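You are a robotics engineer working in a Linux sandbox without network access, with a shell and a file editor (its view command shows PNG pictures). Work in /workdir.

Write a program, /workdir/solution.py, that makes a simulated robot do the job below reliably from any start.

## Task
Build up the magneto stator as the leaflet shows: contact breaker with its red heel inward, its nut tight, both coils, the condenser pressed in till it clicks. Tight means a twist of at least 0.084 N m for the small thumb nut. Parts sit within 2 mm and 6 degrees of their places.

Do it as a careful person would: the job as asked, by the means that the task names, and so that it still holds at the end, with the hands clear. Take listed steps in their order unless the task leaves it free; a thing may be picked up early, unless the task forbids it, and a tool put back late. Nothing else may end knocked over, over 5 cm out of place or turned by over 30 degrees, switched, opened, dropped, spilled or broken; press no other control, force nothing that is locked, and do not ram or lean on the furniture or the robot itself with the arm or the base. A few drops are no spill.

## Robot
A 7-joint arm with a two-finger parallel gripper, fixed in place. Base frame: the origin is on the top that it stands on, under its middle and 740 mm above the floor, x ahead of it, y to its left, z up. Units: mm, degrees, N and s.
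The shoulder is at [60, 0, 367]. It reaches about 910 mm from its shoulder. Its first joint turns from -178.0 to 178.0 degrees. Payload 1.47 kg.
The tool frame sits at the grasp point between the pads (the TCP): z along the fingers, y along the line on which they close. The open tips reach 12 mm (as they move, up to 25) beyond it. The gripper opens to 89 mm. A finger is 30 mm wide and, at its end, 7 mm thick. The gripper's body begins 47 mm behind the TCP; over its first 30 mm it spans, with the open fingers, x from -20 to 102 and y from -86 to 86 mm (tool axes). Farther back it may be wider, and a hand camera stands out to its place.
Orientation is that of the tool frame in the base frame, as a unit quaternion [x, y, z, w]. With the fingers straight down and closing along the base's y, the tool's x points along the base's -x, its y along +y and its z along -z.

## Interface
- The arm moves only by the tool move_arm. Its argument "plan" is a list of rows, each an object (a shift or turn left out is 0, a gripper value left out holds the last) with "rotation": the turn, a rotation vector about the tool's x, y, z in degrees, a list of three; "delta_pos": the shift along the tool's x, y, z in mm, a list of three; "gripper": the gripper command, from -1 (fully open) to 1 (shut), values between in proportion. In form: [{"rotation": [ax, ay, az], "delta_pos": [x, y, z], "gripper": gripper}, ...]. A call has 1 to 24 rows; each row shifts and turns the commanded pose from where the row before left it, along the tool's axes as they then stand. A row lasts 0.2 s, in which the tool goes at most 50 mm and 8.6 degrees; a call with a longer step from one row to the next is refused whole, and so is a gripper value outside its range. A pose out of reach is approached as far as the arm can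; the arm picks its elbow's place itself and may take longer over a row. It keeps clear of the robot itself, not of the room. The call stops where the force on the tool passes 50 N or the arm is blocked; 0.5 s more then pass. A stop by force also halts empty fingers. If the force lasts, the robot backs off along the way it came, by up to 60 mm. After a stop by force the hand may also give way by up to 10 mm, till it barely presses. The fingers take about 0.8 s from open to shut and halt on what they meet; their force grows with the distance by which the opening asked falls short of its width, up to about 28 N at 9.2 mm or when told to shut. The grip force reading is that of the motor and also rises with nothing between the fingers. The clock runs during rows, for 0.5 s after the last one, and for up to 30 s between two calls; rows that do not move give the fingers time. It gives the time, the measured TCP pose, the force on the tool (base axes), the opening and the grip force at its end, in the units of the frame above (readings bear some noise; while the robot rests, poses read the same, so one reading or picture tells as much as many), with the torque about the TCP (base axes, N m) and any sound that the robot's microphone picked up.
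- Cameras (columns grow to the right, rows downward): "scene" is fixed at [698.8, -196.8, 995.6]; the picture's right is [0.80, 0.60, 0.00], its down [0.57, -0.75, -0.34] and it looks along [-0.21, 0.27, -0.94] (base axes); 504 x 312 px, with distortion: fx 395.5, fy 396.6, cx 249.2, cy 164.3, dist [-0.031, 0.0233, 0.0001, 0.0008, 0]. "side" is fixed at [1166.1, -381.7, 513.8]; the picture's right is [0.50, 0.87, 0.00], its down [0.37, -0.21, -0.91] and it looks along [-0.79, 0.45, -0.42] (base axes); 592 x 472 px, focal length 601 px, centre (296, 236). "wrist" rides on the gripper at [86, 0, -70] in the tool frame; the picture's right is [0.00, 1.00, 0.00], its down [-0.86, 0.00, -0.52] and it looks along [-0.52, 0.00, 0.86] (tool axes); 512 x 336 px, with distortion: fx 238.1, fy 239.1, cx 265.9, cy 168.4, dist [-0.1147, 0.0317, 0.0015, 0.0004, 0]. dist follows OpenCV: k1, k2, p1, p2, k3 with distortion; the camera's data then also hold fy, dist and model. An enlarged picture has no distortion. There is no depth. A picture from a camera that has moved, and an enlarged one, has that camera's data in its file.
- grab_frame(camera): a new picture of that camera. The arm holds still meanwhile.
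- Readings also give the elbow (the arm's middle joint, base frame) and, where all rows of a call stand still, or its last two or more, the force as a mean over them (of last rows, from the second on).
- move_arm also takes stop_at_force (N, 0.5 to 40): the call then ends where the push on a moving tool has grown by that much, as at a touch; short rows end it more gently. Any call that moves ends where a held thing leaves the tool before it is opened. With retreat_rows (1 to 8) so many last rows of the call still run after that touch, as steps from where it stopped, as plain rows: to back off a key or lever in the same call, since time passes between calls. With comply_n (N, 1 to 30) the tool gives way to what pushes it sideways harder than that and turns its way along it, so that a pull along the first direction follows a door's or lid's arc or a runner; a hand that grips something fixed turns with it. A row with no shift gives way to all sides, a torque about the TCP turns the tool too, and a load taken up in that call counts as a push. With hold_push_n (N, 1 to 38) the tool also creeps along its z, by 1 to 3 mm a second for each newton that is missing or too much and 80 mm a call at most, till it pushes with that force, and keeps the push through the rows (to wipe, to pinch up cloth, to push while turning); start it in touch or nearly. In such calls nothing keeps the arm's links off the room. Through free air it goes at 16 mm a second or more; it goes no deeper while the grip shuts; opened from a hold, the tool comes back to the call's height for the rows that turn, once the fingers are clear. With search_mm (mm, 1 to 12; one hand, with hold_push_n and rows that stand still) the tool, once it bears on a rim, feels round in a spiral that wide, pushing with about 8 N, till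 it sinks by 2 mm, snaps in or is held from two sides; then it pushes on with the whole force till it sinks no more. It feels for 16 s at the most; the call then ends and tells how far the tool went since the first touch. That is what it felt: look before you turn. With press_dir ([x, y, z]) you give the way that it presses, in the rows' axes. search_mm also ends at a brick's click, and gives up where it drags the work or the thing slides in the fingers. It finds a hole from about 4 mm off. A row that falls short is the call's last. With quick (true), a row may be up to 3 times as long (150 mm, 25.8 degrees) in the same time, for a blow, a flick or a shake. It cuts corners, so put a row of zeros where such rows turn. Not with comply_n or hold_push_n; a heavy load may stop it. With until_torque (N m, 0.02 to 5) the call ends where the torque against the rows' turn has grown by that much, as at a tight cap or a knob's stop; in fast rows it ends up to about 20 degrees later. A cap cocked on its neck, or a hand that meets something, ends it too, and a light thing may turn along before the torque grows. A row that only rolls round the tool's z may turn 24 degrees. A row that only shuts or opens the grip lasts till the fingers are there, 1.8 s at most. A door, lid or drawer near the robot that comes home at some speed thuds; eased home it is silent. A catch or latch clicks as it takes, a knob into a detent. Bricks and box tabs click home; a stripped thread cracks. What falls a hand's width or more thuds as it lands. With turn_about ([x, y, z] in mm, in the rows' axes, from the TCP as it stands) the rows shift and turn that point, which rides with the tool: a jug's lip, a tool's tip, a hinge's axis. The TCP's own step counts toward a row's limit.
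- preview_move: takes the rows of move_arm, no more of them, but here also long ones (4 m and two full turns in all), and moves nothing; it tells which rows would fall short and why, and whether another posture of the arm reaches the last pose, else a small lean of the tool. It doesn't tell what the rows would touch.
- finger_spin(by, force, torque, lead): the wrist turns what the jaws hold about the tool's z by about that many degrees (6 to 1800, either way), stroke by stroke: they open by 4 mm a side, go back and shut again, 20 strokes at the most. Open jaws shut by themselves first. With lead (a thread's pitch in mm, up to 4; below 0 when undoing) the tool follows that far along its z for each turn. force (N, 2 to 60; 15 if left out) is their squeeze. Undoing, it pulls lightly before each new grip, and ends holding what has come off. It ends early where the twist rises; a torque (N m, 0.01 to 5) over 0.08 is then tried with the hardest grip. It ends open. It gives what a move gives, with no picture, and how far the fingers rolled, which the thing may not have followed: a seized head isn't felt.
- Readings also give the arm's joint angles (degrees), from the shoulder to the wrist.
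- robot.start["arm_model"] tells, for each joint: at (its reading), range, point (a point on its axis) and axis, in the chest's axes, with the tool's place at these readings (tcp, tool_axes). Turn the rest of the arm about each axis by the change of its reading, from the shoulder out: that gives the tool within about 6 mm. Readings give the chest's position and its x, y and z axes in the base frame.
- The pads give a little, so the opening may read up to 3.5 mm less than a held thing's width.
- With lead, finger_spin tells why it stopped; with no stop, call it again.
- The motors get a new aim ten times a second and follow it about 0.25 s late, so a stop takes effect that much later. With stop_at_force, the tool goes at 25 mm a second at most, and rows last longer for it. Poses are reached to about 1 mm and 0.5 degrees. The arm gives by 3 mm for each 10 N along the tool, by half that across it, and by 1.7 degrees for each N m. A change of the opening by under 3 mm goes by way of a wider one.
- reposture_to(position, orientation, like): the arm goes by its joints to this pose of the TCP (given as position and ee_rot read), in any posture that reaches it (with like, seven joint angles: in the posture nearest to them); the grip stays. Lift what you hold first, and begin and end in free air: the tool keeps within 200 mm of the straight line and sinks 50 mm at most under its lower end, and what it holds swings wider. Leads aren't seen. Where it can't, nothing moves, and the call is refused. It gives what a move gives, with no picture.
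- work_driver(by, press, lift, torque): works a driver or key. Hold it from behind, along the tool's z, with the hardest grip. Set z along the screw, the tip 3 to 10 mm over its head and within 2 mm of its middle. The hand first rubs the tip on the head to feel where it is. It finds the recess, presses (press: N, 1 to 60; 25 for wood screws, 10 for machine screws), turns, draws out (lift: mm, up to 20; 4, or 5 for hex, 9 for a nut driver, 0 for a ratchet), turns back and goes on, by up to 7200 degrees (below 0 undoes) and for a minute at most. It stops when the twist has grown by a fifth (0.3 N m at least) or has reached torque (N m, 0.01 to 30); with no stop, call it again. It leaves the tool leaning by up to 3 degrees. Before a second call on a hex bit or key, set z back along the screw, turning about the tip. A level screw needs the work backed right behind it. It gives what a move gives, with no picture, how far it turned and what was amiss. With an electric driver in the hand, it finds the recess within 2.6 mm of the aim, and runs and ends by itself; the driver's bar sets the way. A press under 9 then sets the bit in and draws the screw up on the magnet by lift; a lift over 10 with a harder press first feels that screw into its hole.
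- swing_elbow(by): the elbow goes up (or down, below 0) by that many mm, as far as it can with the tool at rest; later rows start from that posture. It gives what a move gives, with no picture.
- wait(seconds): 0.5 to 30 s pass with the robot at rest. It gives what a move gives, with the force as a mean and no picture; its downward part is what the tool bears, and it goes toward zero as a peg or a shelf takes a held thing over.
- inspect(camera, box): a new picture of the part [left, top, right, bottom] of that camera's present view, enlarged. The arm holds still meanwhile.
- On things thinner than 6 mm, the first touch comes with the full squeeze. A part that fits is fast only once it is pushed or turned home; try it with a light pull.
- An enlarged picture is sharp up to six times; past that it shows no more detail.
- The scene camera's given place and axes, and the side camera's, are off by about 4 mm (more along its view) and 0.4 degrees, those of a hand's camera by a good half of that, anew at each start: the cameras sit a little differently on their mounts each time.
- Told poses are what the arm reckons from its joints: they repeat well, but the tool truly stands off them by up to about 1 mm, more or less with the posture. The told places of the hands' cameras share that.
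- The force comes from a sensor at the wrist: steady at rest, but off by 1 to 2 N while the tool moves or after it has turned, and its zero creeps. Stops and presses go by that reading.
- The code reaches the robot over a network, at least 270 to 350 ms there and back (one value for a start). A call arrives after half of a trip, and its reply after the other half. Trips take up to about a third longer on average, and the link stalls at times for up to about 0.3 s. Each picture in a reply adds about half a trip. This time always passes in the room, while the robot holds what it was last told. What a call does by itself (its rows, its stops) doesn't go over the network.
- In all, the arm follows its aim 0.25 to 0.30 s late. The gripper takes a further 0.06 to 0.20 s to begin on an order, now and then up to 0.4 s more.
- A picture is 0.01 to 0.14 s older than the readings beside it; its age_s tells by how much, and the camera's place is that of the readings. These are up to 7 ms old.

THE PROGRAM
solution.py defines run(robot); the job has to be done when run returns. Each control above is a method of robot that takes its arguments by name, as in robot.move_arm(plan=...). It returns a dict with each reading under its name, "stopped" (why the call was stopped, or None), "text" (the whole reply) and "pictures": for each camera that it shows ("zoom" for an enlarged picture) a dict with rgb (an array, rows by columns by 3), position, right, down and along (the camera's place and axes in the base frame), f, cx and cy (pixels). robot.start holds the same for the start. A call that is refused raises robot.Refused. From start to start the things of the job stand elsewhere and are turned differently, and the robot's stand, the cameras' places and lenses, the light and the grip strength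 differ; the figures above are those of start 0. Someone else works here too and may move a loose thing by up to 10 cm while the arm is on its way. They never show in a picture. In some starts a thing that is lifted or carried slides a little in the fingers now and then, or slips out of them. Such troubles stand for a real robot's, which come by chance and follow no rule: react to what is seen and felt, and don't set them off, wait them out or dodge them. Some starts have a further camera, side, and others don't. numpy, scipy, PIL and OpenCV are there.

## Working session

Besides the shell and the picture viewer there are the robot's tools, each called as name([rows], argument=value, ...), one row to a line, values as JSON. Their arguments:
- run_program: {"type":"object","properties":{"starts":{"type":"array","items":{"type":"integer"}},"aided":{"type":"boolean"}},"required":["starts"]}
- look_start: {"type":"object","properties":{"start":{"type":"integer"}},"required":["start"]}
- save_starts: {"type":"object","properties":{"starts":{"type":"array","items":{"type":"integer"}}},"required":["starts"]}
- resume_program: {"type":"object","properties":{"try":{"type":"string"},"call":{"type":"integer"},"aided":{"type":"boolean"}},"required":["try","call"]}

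Start 0 reads:
time: 0.0
position: [344.4, -270.9, 274.5]
ee_rot: [0.001, 1.0, 0.002, 0.0]
wrist_force: [0.0, 0.0, 0.0]
ft_torque: [0.0, 0.0, 0.0]
opening: 88.7
finger_force: 0.1
joint angles: [-47.9, -10.9, 4.1, 137.7, 1.1, 53.3, 135.6]
elbow: [60.0, 4.9, 664.9]
chest position: [-0.0, 0.1, 367.1]
chest axes: [[1.0, -0.0004, 0.0], [0.0004, 1.0, 0.0], [0.0, 0.0, 1.0]]
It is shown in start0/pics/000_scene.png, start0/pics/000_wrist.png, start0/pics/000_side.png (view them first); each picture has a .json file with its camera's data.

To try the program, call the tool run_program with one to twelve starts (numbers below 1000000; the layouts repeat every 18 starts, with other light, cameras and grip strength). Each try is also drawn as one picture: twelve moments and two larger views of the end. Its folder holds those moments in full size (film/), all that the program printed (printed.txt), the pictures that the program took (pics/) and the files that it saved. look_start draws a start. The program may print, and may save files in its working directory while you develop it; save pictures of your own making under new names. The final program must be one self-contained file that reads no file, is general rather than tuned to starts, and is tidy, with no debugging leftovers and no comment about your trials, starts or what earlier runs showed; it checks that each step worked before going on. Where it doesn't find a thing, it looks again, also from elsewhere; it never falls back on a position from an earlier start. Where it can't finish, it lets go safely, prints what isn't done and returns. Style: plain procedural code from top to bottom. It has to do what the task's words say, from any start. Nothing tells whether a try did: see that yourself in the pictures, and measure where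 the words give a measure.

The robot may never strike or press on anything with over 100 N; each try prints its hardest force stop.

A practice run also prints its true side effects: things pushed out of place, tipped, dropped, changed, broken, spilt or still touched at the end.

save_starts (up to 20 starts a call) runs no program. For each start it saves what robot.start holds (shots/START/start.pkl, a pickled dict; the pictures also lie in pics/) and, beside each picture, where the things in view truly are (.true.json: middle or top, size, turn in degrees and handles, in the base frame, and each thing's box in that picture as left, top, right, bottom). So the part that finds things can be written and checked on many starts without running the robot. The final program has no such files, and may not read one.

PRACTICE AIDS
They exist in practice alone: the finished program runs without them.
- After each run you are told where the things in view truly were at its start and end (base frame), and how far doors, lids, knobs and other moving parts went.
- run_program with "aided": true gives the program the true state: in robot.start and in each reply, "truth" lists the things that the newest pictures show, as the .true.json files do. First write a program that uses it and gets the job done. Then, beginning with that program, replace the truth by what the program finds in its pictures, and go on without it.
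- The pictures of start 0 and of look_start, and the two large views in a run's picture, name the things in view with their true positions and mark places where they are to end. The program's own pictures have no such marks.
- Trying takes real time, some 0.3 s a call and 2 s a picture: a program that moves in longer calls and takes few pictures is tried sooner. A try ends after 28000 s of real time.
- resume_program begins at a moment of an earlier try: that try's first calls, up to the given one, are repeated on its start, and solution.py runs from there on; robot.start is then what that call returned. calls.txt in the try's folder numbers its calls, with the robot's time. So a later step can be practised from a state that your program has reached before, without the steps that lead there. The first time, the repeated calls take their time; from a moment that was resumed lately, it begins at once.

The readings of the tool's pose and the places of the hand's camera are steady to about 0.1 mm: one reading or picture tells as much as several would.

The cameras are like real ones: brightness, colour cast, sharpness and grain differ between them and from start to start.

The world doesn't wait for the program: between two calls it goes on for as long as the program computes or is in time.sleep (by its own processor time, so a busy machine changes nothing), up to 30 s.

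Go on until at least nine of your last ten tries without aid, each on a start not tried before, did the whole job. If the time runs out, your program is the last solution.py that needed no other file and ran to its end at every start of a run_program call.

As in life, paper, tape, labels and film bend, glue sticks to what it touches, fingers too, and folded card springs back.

```bash
cd /workdir; ls -laR . | head -50; cat start0/pics/*.json
```

```text
.:
total 16
drwxr-xr-x  4 agent agent 4096 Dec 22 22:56 .
drwxr-xr-x 22 root  root  4096 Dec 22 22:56 ..
drwxr-xr-x  2 agent agent 4096 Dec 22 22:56 pics
drwxr-xr-x  3 agent agent 4096 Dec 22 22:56 start0

./pics:
total 8
drwxr-xr-x 2 agent agent 4096 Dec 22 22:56 .
drwxr-xr-x 4 agent agent 4096 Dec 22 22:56 ..

./start0:
total 12
drwxr-xr-x 3 agent agent 4096 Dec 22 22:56 .
drwxr-xr-x 4 agent agent 4096 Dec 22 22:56 ..
drwxr-xr-x 2 agent agent 4096 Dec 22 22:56 pics

./start0/pics:
total 956
drwxr-xr-x 2 agent agent   4096 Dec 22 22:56 .
drwxr-xr-x 3 agent agent   4096 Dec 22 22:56 ..
-rw-r--r-- 1 agent agent    272 Jan  1  1970 000_scene.json
-rw-r--r-- 1 agent agent 254585 Jan  1  1970 000_scene.png
-rw-r--r-- 1 agent agent    196 Jan  1  1970 000_side.json
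-rw-r--r-- 1 agent agent 446741 Jan  1  1970 000_side.png
-rw-r--r-- 1 agent agent    265 Jan  1  1970 000_wrist.json
-rw-r--r-- 1 agent agent 246451 Jan  1  1970 000_wrist.png
{"position": [698.8, -196.8, 995.6], "right": [0.7968, 0.6043, 0.0], "down": [0.5675, -0.7482, -0.3437], "along": [-0.2077, 0.2738, -0.9391], "f": 395.5, "cx": 249.2, "cy": 164.3, "fy": 396.6, "dist": [-0.031, 0.0233, 0.0001, 0.0008, 0], "model": "radial", "age_s": 0.054}{"position": [1166.1, -381.7, 513.8], "right": [0.4986, 0.8669, 0.0], "down": [0.3673, -0.2112, -0.9058], "along": [-0.7852, 0.4516, -0.4237], "f": 601.1, "cx": 296.0, "cy": 236.0, "age_s": 0.023}{"position": [259.2, -270.6, 344.1], "right": [0.0029, 1.0, 0.0028], "down": [0.856, -0.004, 0.517], "along": [0.517, 0.001, -0.856], "f": 238.1, "cx": 265.9, "cy": 168.4, "fy": 239.1, "dist": [-0.1147, 0.0317, 0.0015, 0.0004, 0], "model": "radial", "age_s": 0.045}
```

View /workdir/start0/pics/000_scene.png

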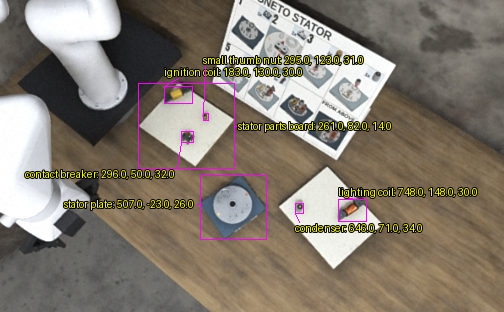

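View /workdir/start0/pics/000_wrist.png

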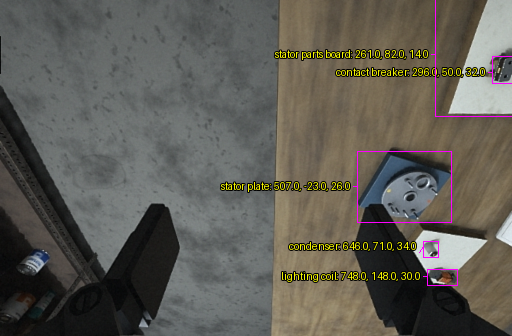

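View /workdir/start0/pics/000_side.png

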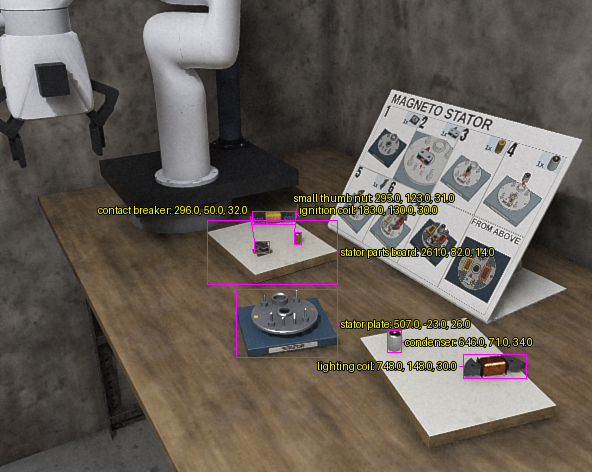

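save_starts(starts=[0,1,2,3,4,5,6,7,8,9,10,11,12,13,14,15,16,17])

```text
shots/0: start.pkl, pics/000_scene.true.json, pics/000_wrist.true.json, pics/000_side.true.json
shots/1: start.pkl, pics/000_scene.true.json, pics/000_wrist.true.json, pics/000_side.true.json
shots/2: start.pkl, pics/000_scene.true.json, pics/000_wrist.true.json, pics/000_side.true.json
shots/3: start.pkl, pics/000_scene.true.json, pics/000_wrist.true.json, pics/000_side.true.json
shots/4: start.pkl, pics/000_scene.true.json, pics/000_wrist.true.json, pics/000_side.true.json
shots/5: start.pkl, pics/000_scene.true.json, pics/000_wrist.true.json, pics/000_side.true.json
shots/6: start.pkl, pics/000_scene.true.json, pics/000_wrist.true.json, pics/000_side.true.json
shots/7: start.pkl, pics/000_scene.true.json, pics/000_wrist.true.json, pics/000_side.true.json
shots/8: start.pkl, pics/000_scene.true.json, pics/000_wrist.true.json, pics/000_side.true.json
shots/9: start.pkl, pics/000_scene.true.json, pics/000_wrist.true.json, pics/000_side.true.json
shots/10: start.pkl, pics/000_scene.true.json, pics/000_wrist.true.json, pics/000_side.true.json
shots/11: start.pkl, pics/000_scene.true.json, pics/000_wrist.true.json, pics/000_side.true.json
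shots/12: start.pkl, pics/000_scene.true.json, pics/000_wrist.true.json, pics/000_side.true.json
shots/13: start.pkl, pics/000_scene.true.json, pics/000_wrist.true.json, pics/000_side.true.json
shots/14: start.pkl, pics/000_scene.true.json, pics/000_wrist.true.json, pics/000_side.true.json
shots/15: start.pkl, pics/000_scene.true.json, pics/000_wrist.true.json, pics/000_side.true.json
shots/16: start.pkl, pics/000_scene.true.json, pics/000_wrist.true.json, pics/000_side.true.json
shots/17: start.pkl, pics/000_scene.true.json, pics/000_wrist.true.json, pics/000_side.true.json
```

```bash
cd /workdir; nproc; free -g; python3 -c "import cv2,scipy,numpy;print(cv2.__version__,scipy.__version__,numpy.__version__)"; python3 --version; pip list 2>/dev/null
```

```text
2
               total        used        free      shared  buff/cache   available
Mem:               3           0           3           0           0           3
Swap:              0           0           0
4.12.0 1.16.1 2.3.5
Python 3.13.15
```

```bash
cd /workdir; ls -R shots/0; cat shots/0/pics/000_scene.true.json; echo; cat shots/0/pics/000_side.true.json; python3 -c "
import pickle
s=pickle.load(open('shots/0/start.pkl','rb'))
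for k,v in s.items():
    if k=='pictures':
        for c,p in v.items(): print(c,{a:(b if a!='rgb' else b.shape) for a,b in p.items()})
    else: print(k,repr(v))
"
```

```text
shots/0:
pics
start.pkl

shots/0/pics:
000_scene.json
000_scene.png
000_scene.true.json
000_side.json
000_side.png
000_side.true.json
000_wrist.json
000_wrist.png
000_wrist.true.json
{"time_s": 0.0, "things": [{"name": "stator plate", "centre": [507.0, -23.0, 26.0], "size": [130.0, 112.0, 52.0], "yaw": 74.0, "tilt": 0, "foot_top_z": [0.0, 52.0], "box": [200, 175, 266, 239]}, {"name": "ignition coil", "centre": [183.0, 130.0, 30.0], "size": [26.0, 85.0, 20.0], "yaw": 158.0, "tilt": 0, "foot_top_z": [20.0, 40.0], "box": [164, 86, 192, 103]}, {"name": "lighting coil", "centre": [748.0, 148.0, 30.0], "size": [26.0, 85.0, 20.0], "yaw": 160.0, "tilt": 0, "foot_top_z": [20.0, 40.0], "box": [338, 199, 366, 221]}, {"name": "contact breaker", "centre": [296.0, 50.0, 32.0], "size": [30.0, 24.0, 10.0], "yaw": 9.0, "tilt": 0, "foot_top_z": [27.0, 37.0], "box": [181, 131, 193, 142]}, {"name": "small thumb nut", "centre": [295.0, 123.0, 31.0], "size": [13.0, 13.0, 21.0], "yaw": 1.0, "tilt": 0, "foot_top_z": [20.0, 41.0], "box": [203, 113, 208, 120]}, {"name": "condenser", "centre": [646.0, 71.0, 34.0], "size": [18.0, 18.0, 28.0], "yaw": 173.0, "tilt": 0, "foot_top_z": [20.0, 48.0], "box": [295, 203, 303, 213]}, {"name": "stator parts board", "centre": [261.0, 82.0, 14.0], "size": [200.0, 170.0, 27.0], "yaw": 2.0, "tilt": 0, "foot_top_z": [0.0, 27.0], "box": [138, 83, 234, 168]}]}
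{"time_s": 0.0, "things": [{"name": "stator plate", "centre": [507.0, -23.0, 26.0], "size": [130.0, 112.0, 52.0], "yaw": 74.0, "tilt": 0, "foot_top_z": [0.0, 52.0], "box": [236, 289, 337, 357]}, {"name": "ignition coil", "centre": [183.0, 130.0, 30.0], "size": [26.0, 85.0, 20.0], "yaw": 158.0, "tilt": 0, "foot_top_z": [20.0, 40.0], "box": [252, 211, 295, 224]}, {"name": "lighting coil", "centre": [748.0, 148.0, 30.0], "size": [26.0, 85.0, 20.0], "yaw": 160.0, "tilt": 0, "foot_top_z": [20.0, 40.0], "box": [463, 354, 526, 378]}, {"name": "contact breaker", "centre": [296.0, 50.0, 32.0], "size": [30.0, 24.0, 10.0], "yaw": 9.0, "tilt": 0, "foot_top_z": [27.0, 37.0], "box": [254, 241, 269, 253]}, {"name": "small thumb nut", "centre": [295.0, 123.0, 31.0], "size": [13.0, 13.0, 21.0], "yaw": 1.0, "tilt": 0, "foot_top_z": [20.0, 41.0], "box": [294, 232, 301, 244]}, {"name": "condenser", "centre": [646.0, 71.0, 34.0], "size": [18.0, 18.0, 28.0], "yaw": 173.0, "tilt": 0, "foot_top_z": [20.0, 48.0], "box": [387, 330, 401, 352]}, {"name": "stator parts board", "centre": [261.0, 82.0, 14.0], "size": [200.0, 170.0, 27.0], "yaw": 2.0, "tilt": 0, "foot_top_z": [0.0, 27.0], "box": [207, 220, 337, 284]}]}stopped None
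text 'time: 0.0\nposition: [344.4, -270.9, 274.5]\nee_rot: [0.001, 1.0, 0.002, 0.0]\nwrist_force: [0.0, 0.0, 0.0]\nft_torque: [0.0, 0.0, 0.0]\nopening: 88.7\nfinger_force: 0.1\njoint angles: [-47.9, -10.9, 4.1, 137.7, 1.1, 53.3, 135.6]\nelbow: [60.0, 4.9, 664.9]\nchest position: [-0.0, 0.1, 367.1]\nchest axes: [[1.0, -0.0004, 0.0], [0.0004, 1.0, 0.0], [0.0, 0.0, 1.0]]'
time 0.0
position [344.4, -270.9, 274.5]
ee_rot [0.001, 1.0, 0.002, 0.0]
wrist_force [0.0, 0.0, 0.0]
ft_torque [0.0, 0.0, 0.0]
opening 88.7
finger_force 0.1
joint angles [-47.9, -10.9, 4.1, 137.7, 1.1, 53.3, 135.6]
elbow [60.0, 4.9, 664.9]
chest position [-0.0, 0.1, 367.1]
chest axes [[1.0, -0.0004, 0.0], [0.0004, 1.0, 0.0], [0.0, 0.0, 1.0]]
scene {'position': array([ 698.8, -196.8,  995.6]), 'right': array([0.7968, 0.6043, 0.    ]), 'down': array([ 0.5675, -0.7482, -0.3437]), 'along': array([-0.2077,  0.2738, -0.9391]), 'f': 395.5, 'cx': 249.2, 'cy': 164.3, 'fy': 396.6, 'dist': array([-0.031 ,  0.0233,  0.0001,  0.0008,  0.    ]), 'model': 'radial', 'age_s': 0.054, 'rgb': (312, 504, 3)}
wrist {'position': array([ 259.2, -270.6,  344.1]), 'right': array([0.0029, 1.    , 0.0028]), 'down': array([ 0.856, -0.004,  0.517]), 'along': array([ 0.517,  0.001, -0.856]), 'f': 238.1, 'cx': 265.9, 'cy': 168.4, 'fy': 239.1, 'dist': array([-0.1147,  0.0317,  0.0015,  0.0004,  0.    ]), 'model': 'radial', 'age_s': 0.045, 'rgb': (336, 512, 3)}
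side {'position': array([1166.1, -381.7,  513.8]), 'right': array([0.4986, 0.8669, 0.    ]), 'down': array([ 0.3673, -0.2112, -0.9058]), 'along': array([-0.7852,  0.4516, -0.4237]), 'f': 601.1, 'cx': 296.0, 'cy': 236.0, 'age_s': 0.023, 'rgb': (472, 592, 3)}
arm_model {'at': [-47.88, -10.9, 4.09, 137.68, 1.11, 53.3, 135.59], 'range': [[-175.0, 175.0], [-116.0, 118.0], [-175.0, 175.0], [-3.0, 181.0], [-175.0, 175.0], [-95.0, 178.0], [-175.0, 175.0]], 'point': [[60.0, 0.0, 0.0], [60.0, 0.0, 0.0], [22.9, 41.1, 287.8], [60.1, 5.5, 297.7], [290.0, -218.1, 154.5], [290.0, -218.1, 154.5], [344.2, -271.2, 57.4]], 'axis': [[0.0, 0.0, 1.0], [0.7418, 0.6706, 0.0], [-0.1268, 0.1402, 0.982], [0.6929, 0.7209, -0.0135], [0.5716, -0.5606, -0.5991], [0.7013, 0.7129, 0.002], [0.0001, 0.0026, -1.0]], 'slides': [False, False, False, False, False, False, False], 'tcp': [344.2, -270.8, -92.4], 'tool_axes': [[-1.0, 0.002, -0.0001], [0.002, 1.0, 0.0026], [0.0001, 0.0026, -1.0]]}
```

```bash
cd /workdir; mkdir -p my; python3 -c "
import pickle,numpy as np,cv2
ims=[]
for i in range(18):
    s=pickle.load(open(f'shots/{i}/start.pkl','rb'))
    p=s['pictures']
    print(i,list(p),s['position'],p['scene']['position'],p['scene']['rgb'].shape,p['scene']['f'], p['wrist']['f'], p['wrist']['rgb'].shape)
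    im=cv2.resize(p['scene']['rgb'][:,:,::-1],(504,312)).copy()
    cv2.putText(im,str(i),(5,20),0,0.7,(0,255,255),2)
    ims.append(im)
for k in range(2):
    cv2.imwrite(f'my/scenes{k}.png',np.vstack([np.hstack(ims[9*k+3*r:9*k+3*r+3]) for r in range(3)]))
"
```

```text
0 ['scene', 'wrist', 'side'] [344.4, -270.9, 274.5] [ 698.8 -196.8  995.6] (312, 504, 3) 395.5 238.1 (336, 512, 3)
1 ['scene', 'wrist', 'side'] [418.4, 332.3, 319.3] [393.8 -45.6 939.9] (312, 504, 3) 408.7 238.1 (336, 512, 3)
2 ['scene', 'wrist', 'side'] [361.6, 385.8, 328.8] [ 486.  -141.3  957.2] (312, 504, 3) 418.8 238.1 (336, 512, 3)
3 ['scene', 'wrist', 'side'] [445.0, -128.2, 285.3] [ 596.1  -81.6 1017.5] (312, 504, 3) 395.3 238.1 (336, 512, 3)
4 ['scene', 'wrist', 'side'] [402.3, -206.8, 336.6] [ 536.8 -144.6  963.6] (312, 504, 3) 418.8 238.1 (336, 512, 3)
5 ['scene', 'wrist', 'side'] [506.7, -21.6, 332.5] [ 461.7  -59.  1023. ] (312, 504, 3) 416.1 238.1 (336, 512, 3)
6 ['scene', 'wrist', 'side'] [297.9, 384.0, 333.4] [366.6  81.1 999.7] (312, 504, 3) 378.9 238.1 (336, 512, 3)
7 ['scene', 'wrist', 'side'] [324.9, 279.4, 280.0] [-87.2 543.6 974.1] (312, 504, 3) 394.8 238.1 (336, 512, 3)
8 ['scene', 'wrist', 'side'] [252.7, 412.9, 261.8] [ 93.5 504.3 979.9] (312, 504, 3) 372.5 238.1 (336, 512, 3)
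9 ['scene', 'wrist', 'side'] [365.1, -225.4, 301.0] [ 611.5 -292.9  938.4] (312, 504, 3) 405.3 238.1 (336, 512, 3)
10 ['scene', 'wrist', 'side'] [449.9, -110.4, 319.3] [ 611.3 -105.4  988.1] (312, 504, 3) 396.7 238.1 (336, 512, 3)
11 ['scene', 'wrist', 'side'] [164.4, 334.6, 318.9] [ 480.3 -128.7  992.7] (312, 504, 3) 405.0 238.1 (336, 512, 3)
12 ['scene', 'wrist', 'side'] [525.6, 95.2, 255.0] [ 376.6  -97.2 1030.6] (312, 504, 3) 386.0 238.1 (336, 512, 3)
13 ['scene', 'wrist', 'side'] [461.6, -35.0, 293.2] [ 405.6 -344.1  936.3] (312, 504, 3) 361.0 238.1 (336, 512, 3)
14 ['scene', 'wrist', 'side'] [488.2, -173.1, 278.6] [194.6 345.4 962.8] (312, 504, 3) 418.8 238.1 (336, 512, 3)
15 ['scene', 'wrist', 'side'] [373.3, 242.6, 257.0] [ 425.4 -197.8  942.9] (312, 504, 3) 418.8 238.1 (336, 512, 3)
16 ['scene', 'wrist', 'side'] [322.3, -326.5, 295.4] [ 656.8 -187.7  983.1] (312, 504, 3) 418.8 238.1 (336, 512, 3)
17 ['scene', 'wrist', 'side'] [406.9, 346.5, 353.8] [368.4 -94.2 957.5] (312, 504, 3) 402.6 238.1 (336, 512, 3)
```

View /workdir/my/scenes0.png

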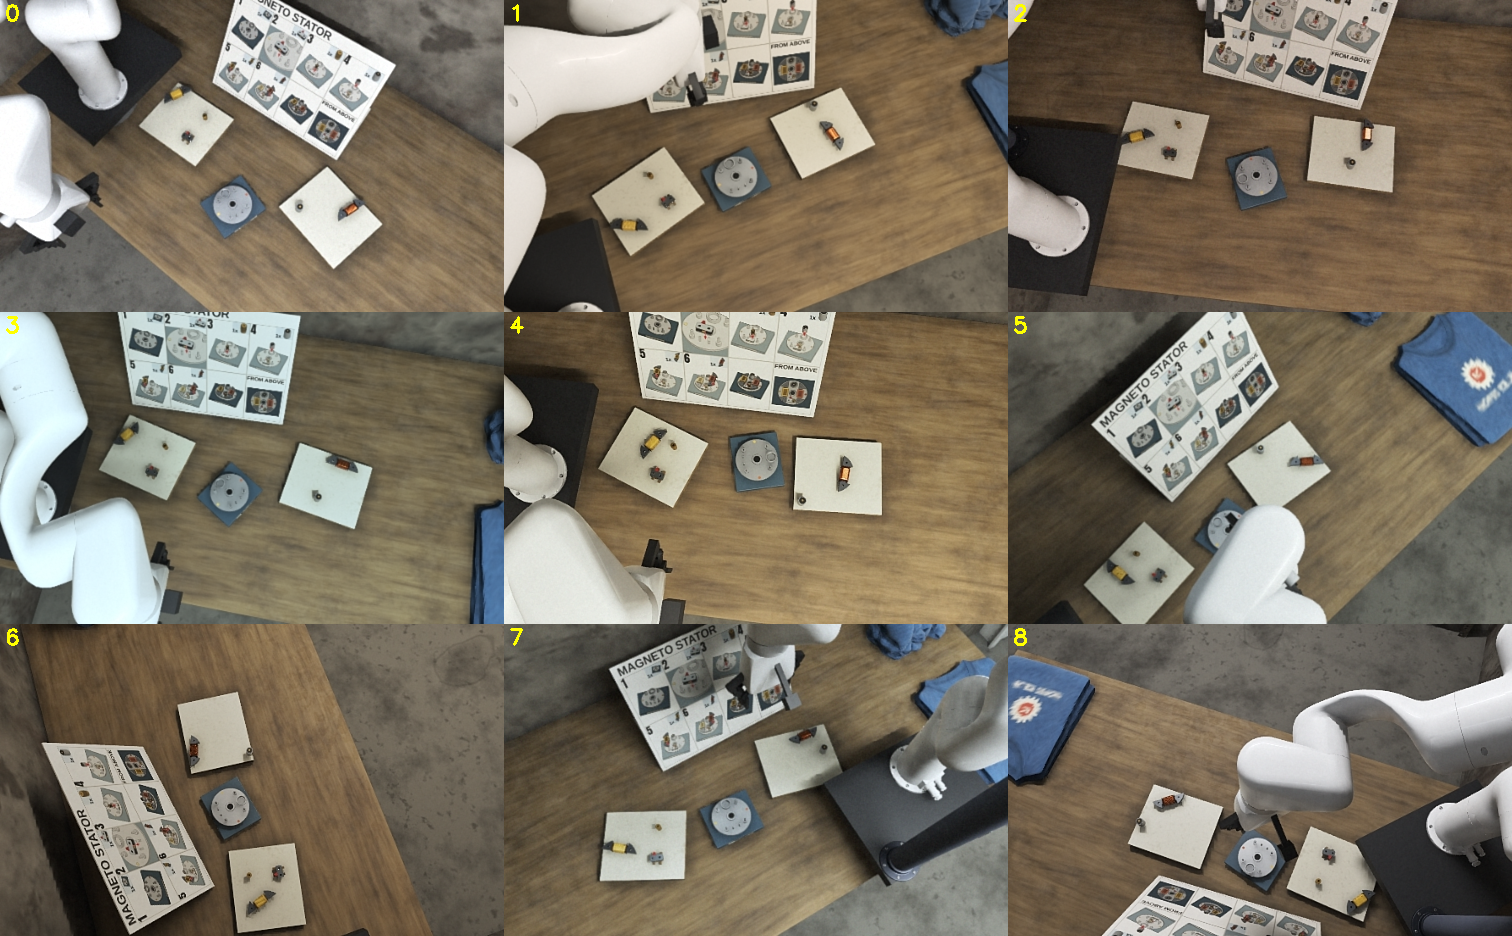

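View /workdir/my/scenes1.png

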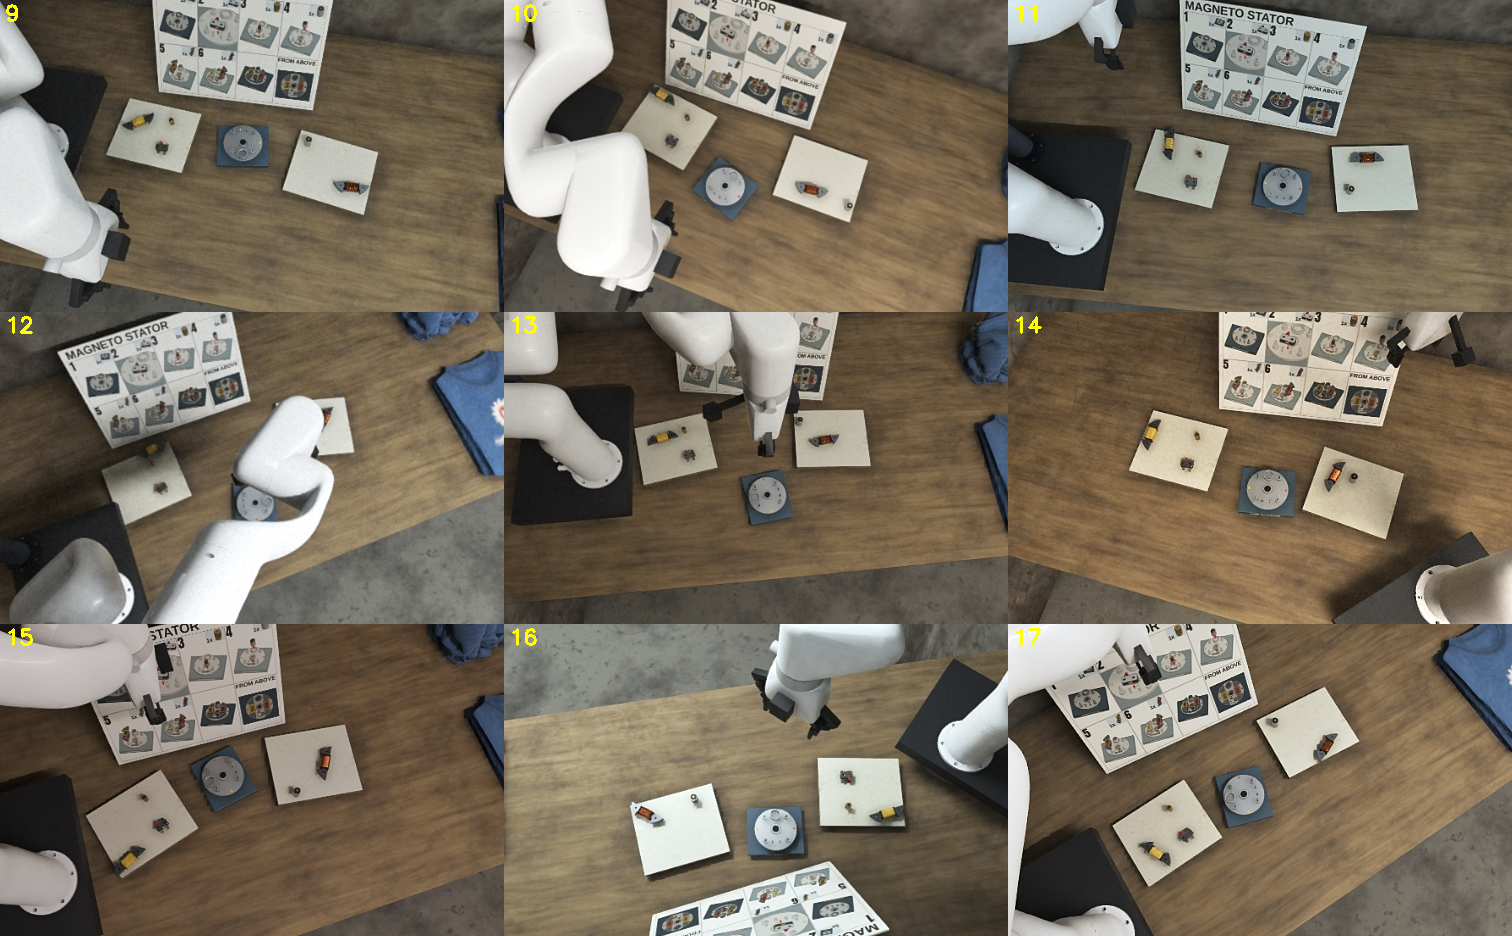

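```bash
cd /workdir; python3 -c "
import json,glob
for i in range(18):
    d={}
    for f in glob.glob(f'shots/{i}/pics/*.true.json'):
        for t in json.load(open(f))['things']: d[t['name']]=t
    print(i)
    for n,t in sorted(d.items()): print('   ',n,t['centre'],t['size'],t['yaw'],t['tilt'])
"
```

```text
0
    condenser [646.0, 71.0, 34.0] [18.0, 18.0, 28.0] 173.0 0
    contact breaker [296.0, 50.0, 32.0] [30.0, 24.0, 10.0] 9.0 0
    ignition coil [183.0, 130.0, 30.0] [26.0, 85.0, 20.0] 158.0 0
    lighting coil [748.0, 148.0, 30.0] [26.0, 85.0, 20.0] 160.0 0
    small thumb nut [295.0, 123.0, 31.0] [13.0, 13.0, 21.0] 1.0 0
    stator parts board [261.0, 82.0, 14.0] [200.0, 170.0, 27.0] 2.0 0
    stator plate [507.0, -23.0, 26.0] [130.0, 112.0, 52.0] 74.0 0
1
    condenser [692.0, 321.0, 34.0] [18.0, 18.0, 28.0] -23.0 0
    contact breaker [287.0, 218.0, 32.0] [30.0, 24.0, 10.0] 25.0 0
    ignition coil [192.0, 194.0, 30.0] [26.0, 85.0, 20.0] 67.0 0
    lighting coil [709.0, 238.0, 30.0] [26.0, 85.0, 20.0] 12.0 0
    small thumb nut [267.0, 287.0, 31.0] [13.0, 13.0, 21.0] 17.0 0
    stator fittings board [690.0, 257.0, 10.0] [200.0, 170.0, 20.0] 5.0 0
    stator leaflet [533.0, 512.0, 133.0] [420.0, 193.0, 265.0] -10.0 0
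    stator parts board [245.0, 239.0, 14.0] [200.0, 170.0, 27.0] 17.0 0
    stator plate [453.0, 218.0, 26.0] [130.0, 112.0, 52.0] 8.0 0
2
    condenser [671.0, 225.0, 34.0] [18.0, 18.0, 28.0] 1.0 0
    contact breaker [242.0, 213.0, 32.0] [30.0, 24.0, 10.0] 2.0 0
    ignition coil [153.0, 247.0, 30.0] [26.0, 85.0, 20.0] 113.0 0
    lighting coil [711.0, 306.0, 30.0] [26.0, 85.0, 20.0] -3.0 0
    small thumb nut [250.0, 285.0, 31.0] [13.0, 13.0, 21.0] -6.0 0
    stator leaflet [505.0, 516.0, 133.0] [420.0, 193.0, 265.0] -9.0 0
    stator parts board [211.0, 249.0, 14.0] [200.0, 170.0, 27.0] -6.0 0
    stator plate [452.0, 175.0, 26.0] [130.0, 112.0, 52.0] 112.0 0
3
    condenser [732.0, 156.0, 34.0] [18.0, 18.0, 28.0] -19.0 0
    contact breaker [303.0, 150.0, 32.0] [30.0, 24.0, 10.0] -6.0 0
    ignition coil [215.0, 234.0, 30.0] [26.0, 85.0, 20.0] -36.0 0
    lighting coil [785.0, 259.0, 30.0] [26.0, 85.0, 20.0] 80.0 0
    small thumb nut [321.0, 220.0, 31.0] [13.0, 13.0, 21.0] -14.0 0
    stator plate [510.0, 131.0, 26.0] [130.0, 112.0, 52.0] 58.0 0
4
    condenser [628.0, 18.0, 34.0] [18.0, 18.0, 28.0] 131.0 0
    contact breaker [297.0, 44.0, 32.0] [30.0, 24.0, 10.0] -12.0 0
    ignition coil [269.0, 117.0, 30.0] [26.0, 85.0, 20.0] 148.0 0
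    lighting coil [722.0, 91.0, 30.0] [26.0, 85.0, 20.0] -5.0 0
    small thumb nut [322.0, 112.0, 31.0] [13.0, 13.0, 21.0] -20.0 0
    stator plate [517.0, 103.0, 26.0] [130.0, 112.0, 52.0] -76.0 0
5
    condenser [703.0, 209.0, 34.0] [18.0, 18.0, 28.0] -18.0 0
    contact breaker [320.0, 135.0, 32.0] [30.0, 24.0, 10.0] 15.0 0
    ignition coil [250.0, 197.0, 30.0] [26.0, 85.0, 20.0] -169.0 0
    lighting coil [772.0, 112.0, 30.0] [26.0, 85.0, 20.0] 53.0 0
    small thumb nut [311.0, 207.0, 31.0] [13.0, 13.0, 21.0] 7.0 0
    stator fittings board [710.0, 146.0, 10.0] [200.0, 170.0, 20.0] -5.0 0
    stator parts board [281.0, 163.0, 14.0] [200.0, 170.0, 27.0] 8.0 0
    stator plate [510.0, 107.0, 26.0] [130.0, 112.0, 52.0] 12.0 0
6
    condenser [638.0, -20.0, 34.0] [18.0, 18.0, 28.0] 80.0 0
    contact breaker [322.0, 13.0, 32.0] [30.0, 24.0, 10.0] -4.0 0
    ignition coil [272.0, 79.0, 30.0] [26.0, 85.0, 20.0] 17.0 0
    lighting coil [688.0, 115.0, 30.0] [26.0, 85.0, 20.0] -107.0 0
    small thumb nut [338.0, 84.0, 31.0] [13.0, 13.0, 21.0] -12.0 0
    stator leaflet [531.0, 307.0, 133.0] [420.0, 193.0, 265.0] 10.0 0
    stator plate [516.0, 74.0, 26.0] [130.0, 112.0, 52.0] -169.0 0
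7
    condenser [236.0, 136.0, 34.0] [18.0, 18.0, 28.0] -78.0 0
    contact breaker [190.0, 644.0, 32.0] [30.0, 24.0, 10.0] -110.0 0
    ignition coil [254.0, 711.0, 30.0] [26.0, 85.0, 20.0] -37.0 0
    lighting coil [295.0, 159.0, 30.0] [26.0, 85.0, 20.0] 176.0 0
    small thumb nut [254.0, 609.0, 31.0] [13.0, 13.0, 21.0] -118.0 0
    stator fittings board [248.0, 205.0, 10.0] [200.0, 170.0, 20.0] -104.0 0
    stator leaflet [502.0, 330.0, 133.0] [420.0, 193.0, 265.0] -88.0 0
    stator plate [192.0, 439.0, 26.0] [130.0, 112.0, 52.0] -93.0 0
8
    condenser [423.0, 677.0, 34.0] [18.0, 18.0, 28.0] 117.0 0
    contact breaker [141.0, 280.0, 32.0] [30.0, 24.0, 10.0] 49.0 0
    ignition coil [13.0, 267.0, 30.0] [26.0, 85.0, 20.0] 8.0 0
    lighting coil [444.0, 590.0, 30.0] [26.0, 85.0, 20.0] 171.0 0
    small thumb nut [94.0, 335.0, 31.0] [13.0, 13.0, 21.0] 41.0 0
    stator fittings board [380.0, 599.0, 10.0] [200.0, 170.0, 20.0] 46.0 0
    stator leaflet [72.0, 595.0, 133.0] [420.0, 193.0, 265.0] 49.0 0
    stator parts board [94.0, 282.0, 14.0] [200.0, 170.0, 27.0] 41.0 0
    stator plate [212.0, 444.0, 26.0] [130.0, 112.0, 52.0] 30.0 0
9
    condenser [669.0, 164.0, 34.0] [18.0, 18.0, 28.0] 10.0 0
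    contact breaker [312.0, 86.0, 32.0] [30.0, 24.0, 10.0] 4.0 0
    ignition coil [235.0, 140.0, 30.0] [26.0, 85.0, 20.0] -55.0 0
    lighting coil [786.0, 61.0, 30.0] [26.0, 85.0, 20.0] -86.0 0
    small thumb nut [317.0, 158.0, 31.0] [13.0, 13.0, 21.0] -4.0 0
    stator plate [508.0, 132.0, 26.0] [130.0, 112.0, 52.0] -170.0 0
10
    condenser [765.0, 169.0, 34.0] [18.0, 18.0, 28.0] 37.0 0
    contact breaker [288.0, 170.0, 32.0] [30.0, 24.0, 10.0] 0.0 0
    ignition coil [211.0, 280.0, 30.0] [26.0, 85.0, 20.0] 80.0 0
    lighting coil [666.0, 173.0, 30.0] [26.0, 85.0, 20.0] -83.0 0
    small thumb nut [299.0, 242.0, 31.0] [13.0, 13.0, 21.0] -8.0 0
    stator plate [463.0, 107.0, 26.0] [130.0, 112.0, 52.0] -16.0 0
11
    condenser [683.0, 156.0, 34.0] [18.0, 18.0, 28.0] -116.0 0
    contact breaker [289.0, 147.0, 32.0] [30.0, 24.0, 10.0] -1.0 0
    ignition coil [217.0, 240.0, 30.0] [26.0, 85.0, 20.0] -177.0 0
    lighting coil [724.0, 247.0, 30.0] [26.0, 85.0, 20.0] 97.0 0
    small thumb nut [301.0, 218.0, 31.0] [13.0, 13.0, 21.0] -9.0 0
    stator leaflet [452.0, 427.0, 133.0] [420.0, 193.0, 265.0] -6.0 0
    stator parts board [260.0, 184.0, 14.0] [200.0, 170.0, 27.0] -9.0 0
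    stator plate [517.0, 153.0, 26.0] [130.0, 112.0, 52.0] -6.0 0
12
    condenser [633.0, 304.0, 34.0] [18.0, 18.0, 28.0] 65.0 0
    contact breaker [249.0, 232.0, 32.0] [30.0, 24.0, 10.0] 12.0 0
    ignition coil [259.0, 340.0, 30.0] [26.0, 85.0, 20.0] -85.0 0
    lighting coil [740.0, 258.0, 30.0] [26.0, 85.0, 20.0] 133.0 0
    small thumb nut [245.0, 305.0, 31.0] [13.0, 13.0, 21.0] 4.0 0
    stator fittings board [707.0, 247.0, 10.0] [200.0, 170.0, 20.0] -15.0 0
    stator parts board [212.0, 262.0, 14.0] [200.0, 170.0, 27.0] 4.0 0
    stator plate [469.0, 100.0, 26.0] [130.0, 112.0, 52.0] -107.0 0
13
    condenser [586.0, 105.0, 34.0] [18.0, 18.0, 28.0] -13.0 0
    contact breaker [277.0, 37.0, 32.0] [30.0, 24.0, 10.0] 17.0 0
    ignition coil [205.0, 93.0, 30.0] [26.0, 85.0, 20.0] 103.0 0
    lighting coil [648.0, 41.0, 30.0] [26.0, 85.0, 20.0] -84.0 0
    small thumb nut [266.0, 108.0, 31.0] [13.0, 13.0, 21.0] 9.0 0
    stator fittings board [669.0, 54.0, 10.0] [200.0, 170.0, 20.0] -4.0 0
    stator leaflet [475.0, 310.0, 133.0] [420.0, 193.0, 265.0] -9.0 0
    stator parts board [237.0, 63.0, 14.0] [200.0, 170.0, 27.0] 9.0 0
    stator plate [474.0, -97.0, 26.0] [130.0, 112.0, 52.0] 97.0 0
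14
    condenser [373.0, -10.0, 34.0] [18.0, 18.0, 28.0] -146.0 0
    contact breaker [607.0, 310.0, 32.0] [30.0, 24.0, 10.0] -128.0 0
    ignition coil [723.0, 355.0, 30.0] [26.0, 85.0, 20.0] 42.0 0
    lighting coil [405.0, 24.0, 30.0] [26.0, 85.0, 20.0] 29.0 0
    small thumb nut [657.0, 257.0, 31.0] [13.0, 13.0, 21.0] -136.0 0
    stator fittings board [348.0, 2.0, 10.0] [200.0, 170.0, 20.0] -141.0 0
    stator leaflet [661.0, -56.0, 133.0] [420.0, 193.0, 265.0] -127.0 0
    stator plate [453.0, 178.0, 26.0] [130.0, 112.0, 52.0] -125.0 0
15
    condenser [614.0, 40.0, 34.0] [18.0, 18.0, 28.0] -166.0 0
    contact breaker [299.0, 64.0, 32.0] [30.0, 24.0, 10.0] 24.0 0
    ignition coil [211.0, 10.0, 30.0] [26.0, 85.0, 20.0] 119.0 0
    lighting coil [701.0, 90.0, 30.0] [26.0, 85.0, 20.0] 150.0 0
    small thumb nut [279.0, 134.0, 31.0] [13.0, 13.0, 21.0] 16.0 0
    stator fittings board [678.0, 99.0, 10.0] [200.0, 170.0, 20.0] -8.0 0
    stator leaflet [449.0, 331.0, 133.0] [420.0, 193.0, 265.0] -3.0 0
    stator parts board [257.0, 86.0, 14.0] [200.0, 170.0, 27.0] 16.0 0
    stator plate [466.0, 131.0, 26.0] [130.0, 112.0, 52.0] 101.0 0
16
    condenser [508.0, -447.0, 34.0] [18.0, 18.0, 28.0] -112.0 0
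    contact breaker [252.0, -184.0, 32.0] [30.0, 24.0, 10.0] -47.0 0
    ignition coil [274.0, -55.0, 30.0] [26.0, 85.0, 20.0] 52.0 0
    lighting coil [605.0, -516.0, 30.0] [26.0, 85.0, 20.0] 8.0 0
    small thumb nut [311.0, -142.0, 31.0] [13.0, 13.0, 21.0] -55.0 0
    stator fittings board [584.0, -435.0, 10.0] [200.0, 170.0, 20.0] -38.0 0
    stator leaflet [665.0, -159.0, 133.0] [420.0, 193.0, 265.0] -38.0 0
    stator parts board [259.0, -137.0, 14.0] [200.0, 170.0, 27.0] -55.0 0
    stator plate [456.0, -250.0, 26.0] [130.0, 112.0, 52.0] 128.0 0
17
    condenser [625.0, 228.0, 34.0] [18.0, 18.0, 28.0] 141.0 0
    contact breaker [299.0, 108.0, 32.0] [30.0, 24.0, 10.0] 10.0 0
    ignition coil [224.0, 107.0, 30.0] [26.0, 85.0, 20.0] 24.0 0
    lighting coil [696.0, 111.0, 30.0] [26.0, 85.0, 20.0] 115.0 0
    small thumb nut [298.0, 181.0, 31.0] [13.0, 13.0, 21.0] 2.0 0
    stator leaflet [426.0, 422.0, 133.0] [420.0, 193.0, 265.0] -6.0 0
    stator parts board [264.0, 140.0, 14.0] [200.0, 170.0, 27.0] 2.0 0
    stator plate [463.0, 115.0, 26.0] [130.0, 112.0, 52.0] 73.0 0
```

```bash
cd /workdir; cat > lib0.py <<'EOF'
import numpy as np, cv2, pickle
from scipy.spatial.transform import Rotation as Rot

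def down(yaw):
    c,s=np.cos(np.radians(yaw)),np.sin(np.radians(yaw))
    # tool x = (c,s,0), z down
    x=np.array([c,s,0.]); z=np.array([0,0,-1.]); return np.column_stack([x,np.cross(z,x),z])

class Arm:
    def __init__(s,robot):
        s.r=robot; s.last=robot.start; s.sync()
    def sync(s):
        s.p=np.array(s.last['position'],float); s.R=Rot.from_quat(s.last['ee_rot']).as_matrix()
    def rows(s,p,R,step=45,turn=8,grip=None):
        p=np.array(p,float)
        rv=Rot.from_matrix(s.R.T@R).as_rotvec()
        n=max(1,int(np.ceil(max(np.linalg.norm(p-s.p)/step,np.degrees(np.linalg.norm(rv))/turn))))
        d=(p-s.p)/n; out=[]; Rc=s.R.copy()
        for i in range(n):
            row={'delta_pos':[float(v) for v in Rc.T@d],'rotation':[float(v) for v in np.degrees(rv/n)]}
            if grip is not None: row['gripper']=grip
            out.append(row); Rc=Rc@Rot.from_rotvec(rv/n).as_matrix()
        return out
    def go(s,p,R=None,step=45,turn=8,grip=None,**kw):
        R=s.R if R is None else R
        rows=s.rows(p,R,step,turn,grip)
        for i in range(0,len(rows),24):
            s.last=s.r.move_arm(plan=rows[i:i+24],**kw)
            if s.last['stopped']: break
        print('go',np.round(p,1),'->',s.last['position'],s.last['ee_rot'],s.last['wrist_force'],s.last['stopped'],s.last['joint angles'])
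        s.sync()
        return s.last
EOF
cat lib0.py > solution.py; cat >> solution.py <<'EOF'
def run(robot):
    a=Arm(robot)
    r=robot.inspect(camera='side',box=[320,80,592,330]); print(r['text'], {k:(v if k!='rgb' else v.shape) for k,v in r['pictures']['zoom'].items()})
    robot.inspect(camera='side',box=[350,90,470,200])
    robot.inspect(camera='side',box=[450,120,580,230])
    robot.inspect(camera='side',box=[325,170,450,270])
    robot.inspect(camera='side',box=[410,200,540,310])
    robot.inspect(camera='side',box=[230,275,345,360])
    robot.inspect(camera='side',box=[235,200,320,262])
    robot.inspect(camera='side',box=[375,315,535,390])
    r=robot.inspect(camera='scene',box=[192,165,274,245]); print(r['text'], {k:(v if k!='rgb' else v.shape) for k,v in r['pictures']['zoom'].items()})
    r=a.go([507,-23,120],down(180)); print(r['text'],list(r['pictures']))
    r=robot.inspect(camera='wrist',box=[170,40,360,200]); print(r['text'], {k:(v if k!='rgb' else v.shape) for k,v in r['pictures']['zoom'].items()})
    a.go([507,-23,80],down(180))
    robot.inspect(camera='wrist',box=[150,40,380,260])
    a.go([507,-23,120],down(180))
    a.go([296,50,120],down(180))
    a.go([296,50,70],down(180))
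    robot.inspect(camera='wrist',box=[200,100,330,230])
    a.go([296,123,70],down(180))
    robot.inspect(camera='wrist',box=[200,100,330,230])
    a.go([296,123,120],down(180))
    a.go([646,71,120],down(180))
    a.go([646,71,75],down(180))
    robot.inspect(camera='wrist',box=[200,100,330,230])
    a.go([748,148,75],down(180))
    robot.inspect(camera='wrist',box=[170,70,360,260])
EOF
```

```text
(no output)
```

run_program(starts=[0], aided=true)

```text
start 0: the program ran to its end; ended at 26 s after 25 calls; force stops 0; side effects: none; picture: runs/002_start0/film.png
truly, at the start (base frame, mm): stator plate middle [507.0, -23.0, 26.0], turned 74.0 degrees; ignition coil middle [183.0, 130.0, 30.0], turned 158.0 degrees; lighting coil middle [748.0, 148.0, 30.0], turned 160.0 degrees; contact breaker middle [296.0, 50.0, 32.0], turned 9.0 degrees; small thumb nut middle [295.0, 123.0, 31.0], turned 1.0 degrees; condenser middle [646.0, 71.0, 34.0], turned 173.0 degrees; stator parts board middle [261.0, 82.0, 14.0], turned 2.0 degrees
truly, at the end (base frame, mm): stator plate middle [507.0, -23.0, 26.0], turned 74.0 degrees; ignition coil middle [183.0, 130.0, 30.0], turned 158.0 degrees; lighting coil middle [748.0, 148.0, 30.0], turned 160.0 degrees; contact breaker middle [296.0, 50.0, 32.0], turned 9.0 degrees; small thumb nut middle [295.0, 123.0, 31.0], turned 1.0 degrees; condenser middle [646.0, 71.0, 34.0], turned 173.0 degrees; stator fittings board middle [719.0, 107.0, 10.0], turned -13.0 degrees; stator leaflet middle [435.0, 336.0, 133.0], turned 2.0 degrees
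ng': array([-0.7852,  0.4516, -0.4237]), 'f': 1134.9, 'cx': 33.2, 'cy': 294.5, 'age_s': 0.036, 'rgb': (472, 592, 3)}
3.91 times; it has an f, cx and cy of its own {'position': array([ 698.8, -196.8,  995.6]), 'right': array([0.7968, 0.6043, 0.    ]), 'down': array([ 0.5675, -0.7482, -0.3437]), 'along': array([-0.2077,  0.2738, -0.9391]), 'f': 1546.5, 'cx': 315.4, 'cy': -2.7, 'age_s': 0.052, 'rgb': (313, 504, 3)}
go [507 -23 120] -> [506.9, -23.4, 119.2] [0.003, 1.0, 0.001, -0.002] [0.0, 0.2, 0.3] None [1.3, 18.0, -4.1, 133.4, 2.7, 29.0, 175.3]
time: 7.0
position: [506.9, -23.4, 119.2]
ee_rot: [0.003, 1.0, 0.001, -0.002]
wrist_force: [0.0, 0.2, 0.3]
ft_torque: [-0.03, 0.01, 0.01]
opening: 88.7
finger_force: 0.0
joint angles: [1.3, 18.0, -4.1, 133.4, 2.7, 29.0, 175.3]
elbow: [199.9, -1.1, 629.9]
joints allow a turn about the tool's z of: [40.0, -360.0]
chest position: [-0.0, 0.1, 367.1]
chest axes: [[1.0, 0.0001, 0.0], [-0.0001, 1.0, 0.0], [0.0, 0.0, 1.0]] []
1.99 times; it has an f, cx and cy of its own {'position': array([421.9, -22.5, 189.1]), 'right': array([0.0036, 1.    , 0.0014]), 'down': array([ 0.857 , -0.0038,  0.5152]), 'along': array([ 5.152e-01, -7.000e-04, -8.570e-01]), 'f': 474.2, 'cx': 258.1, 'cy': 268.8, 'age_s': 0.037, 'rgb': (333, 512, 3)}
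go [507 -23  80] -> [507.3, -23.0, 81.2] [-0.002, 1.0, -0.003, 0.003] [-0.1, 0.0, 0.4] None [7.7, 24.3, -9.5, 133.3, 9.2, 22.7, 170.2]
go [507 -23 120] -> [505.9, -22.3, 118.7] [-0.003, 1.0, 0.001, 0.0] [-0.2, -0.1, -0.2] None [12.3, 18.4, -14.5, 133.7, 9.6, 28.7, 169.8]
go [296  50 120] -> [297.9, 51.0, 121.3] [0.003, 1.0, 0.002, 0.001] [0.1, -0.3, 0.0] None [141.4, 25.2, -113.9, 171.1, 51.8, 29.8, 157.9]
go [296  50  70] -> [296.3, 49.9, 70.1] [0.0, 1.0, -0.002, -0.001] [-0.2, 0.1, 0.3] None [82.4, 11.7, -52.9, 168.1, 61.9, 10.5, 148.6]
go [296 123  70] -> [294.8, 122.9, 69.4] [0.0, 1.0, -0.003, -0.002] [0.1, -0.1, 0.2] None [93.3, 14.8, -50.1, 163.9, 59.2, 13.1, 165.6]
go [296 123 120] -> [296.1, 122.5, 120.5] [0.0, 1.0, 0.004, 0.001] [0.0, 0.1, -0.2] None [144.7, 24.2, -103.8, 166.5, 53.2, 30.2, 170.6]
go [646  71 120] -> [646.1, 72.6, 121.0] [-0.002, 1.0, 0.0, -0.001] [0.0, 0.2, -0.2] None [49.2, 55.5, -54.2, 94.7, 51.7, 58.3, 157.1]
go [646  71  75] -> [645.8, 70.1, 74.3] [0.003, 1.0, 0.0, 0.0] [-0.2, 0.2, -0.2] None [46.8, 59.7, -50.2, 94.1, 54.9, 54.1, 155.9]
go [748 148  75] -> [747.5, 148.2, 74.8] [-0.002, 1.0, -0.002, -0.001] [-0.2, 0.1, -0.1] None [31.3, 77.4, -46.6, 48.2, 49.0, 69.4, 175.9]
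```

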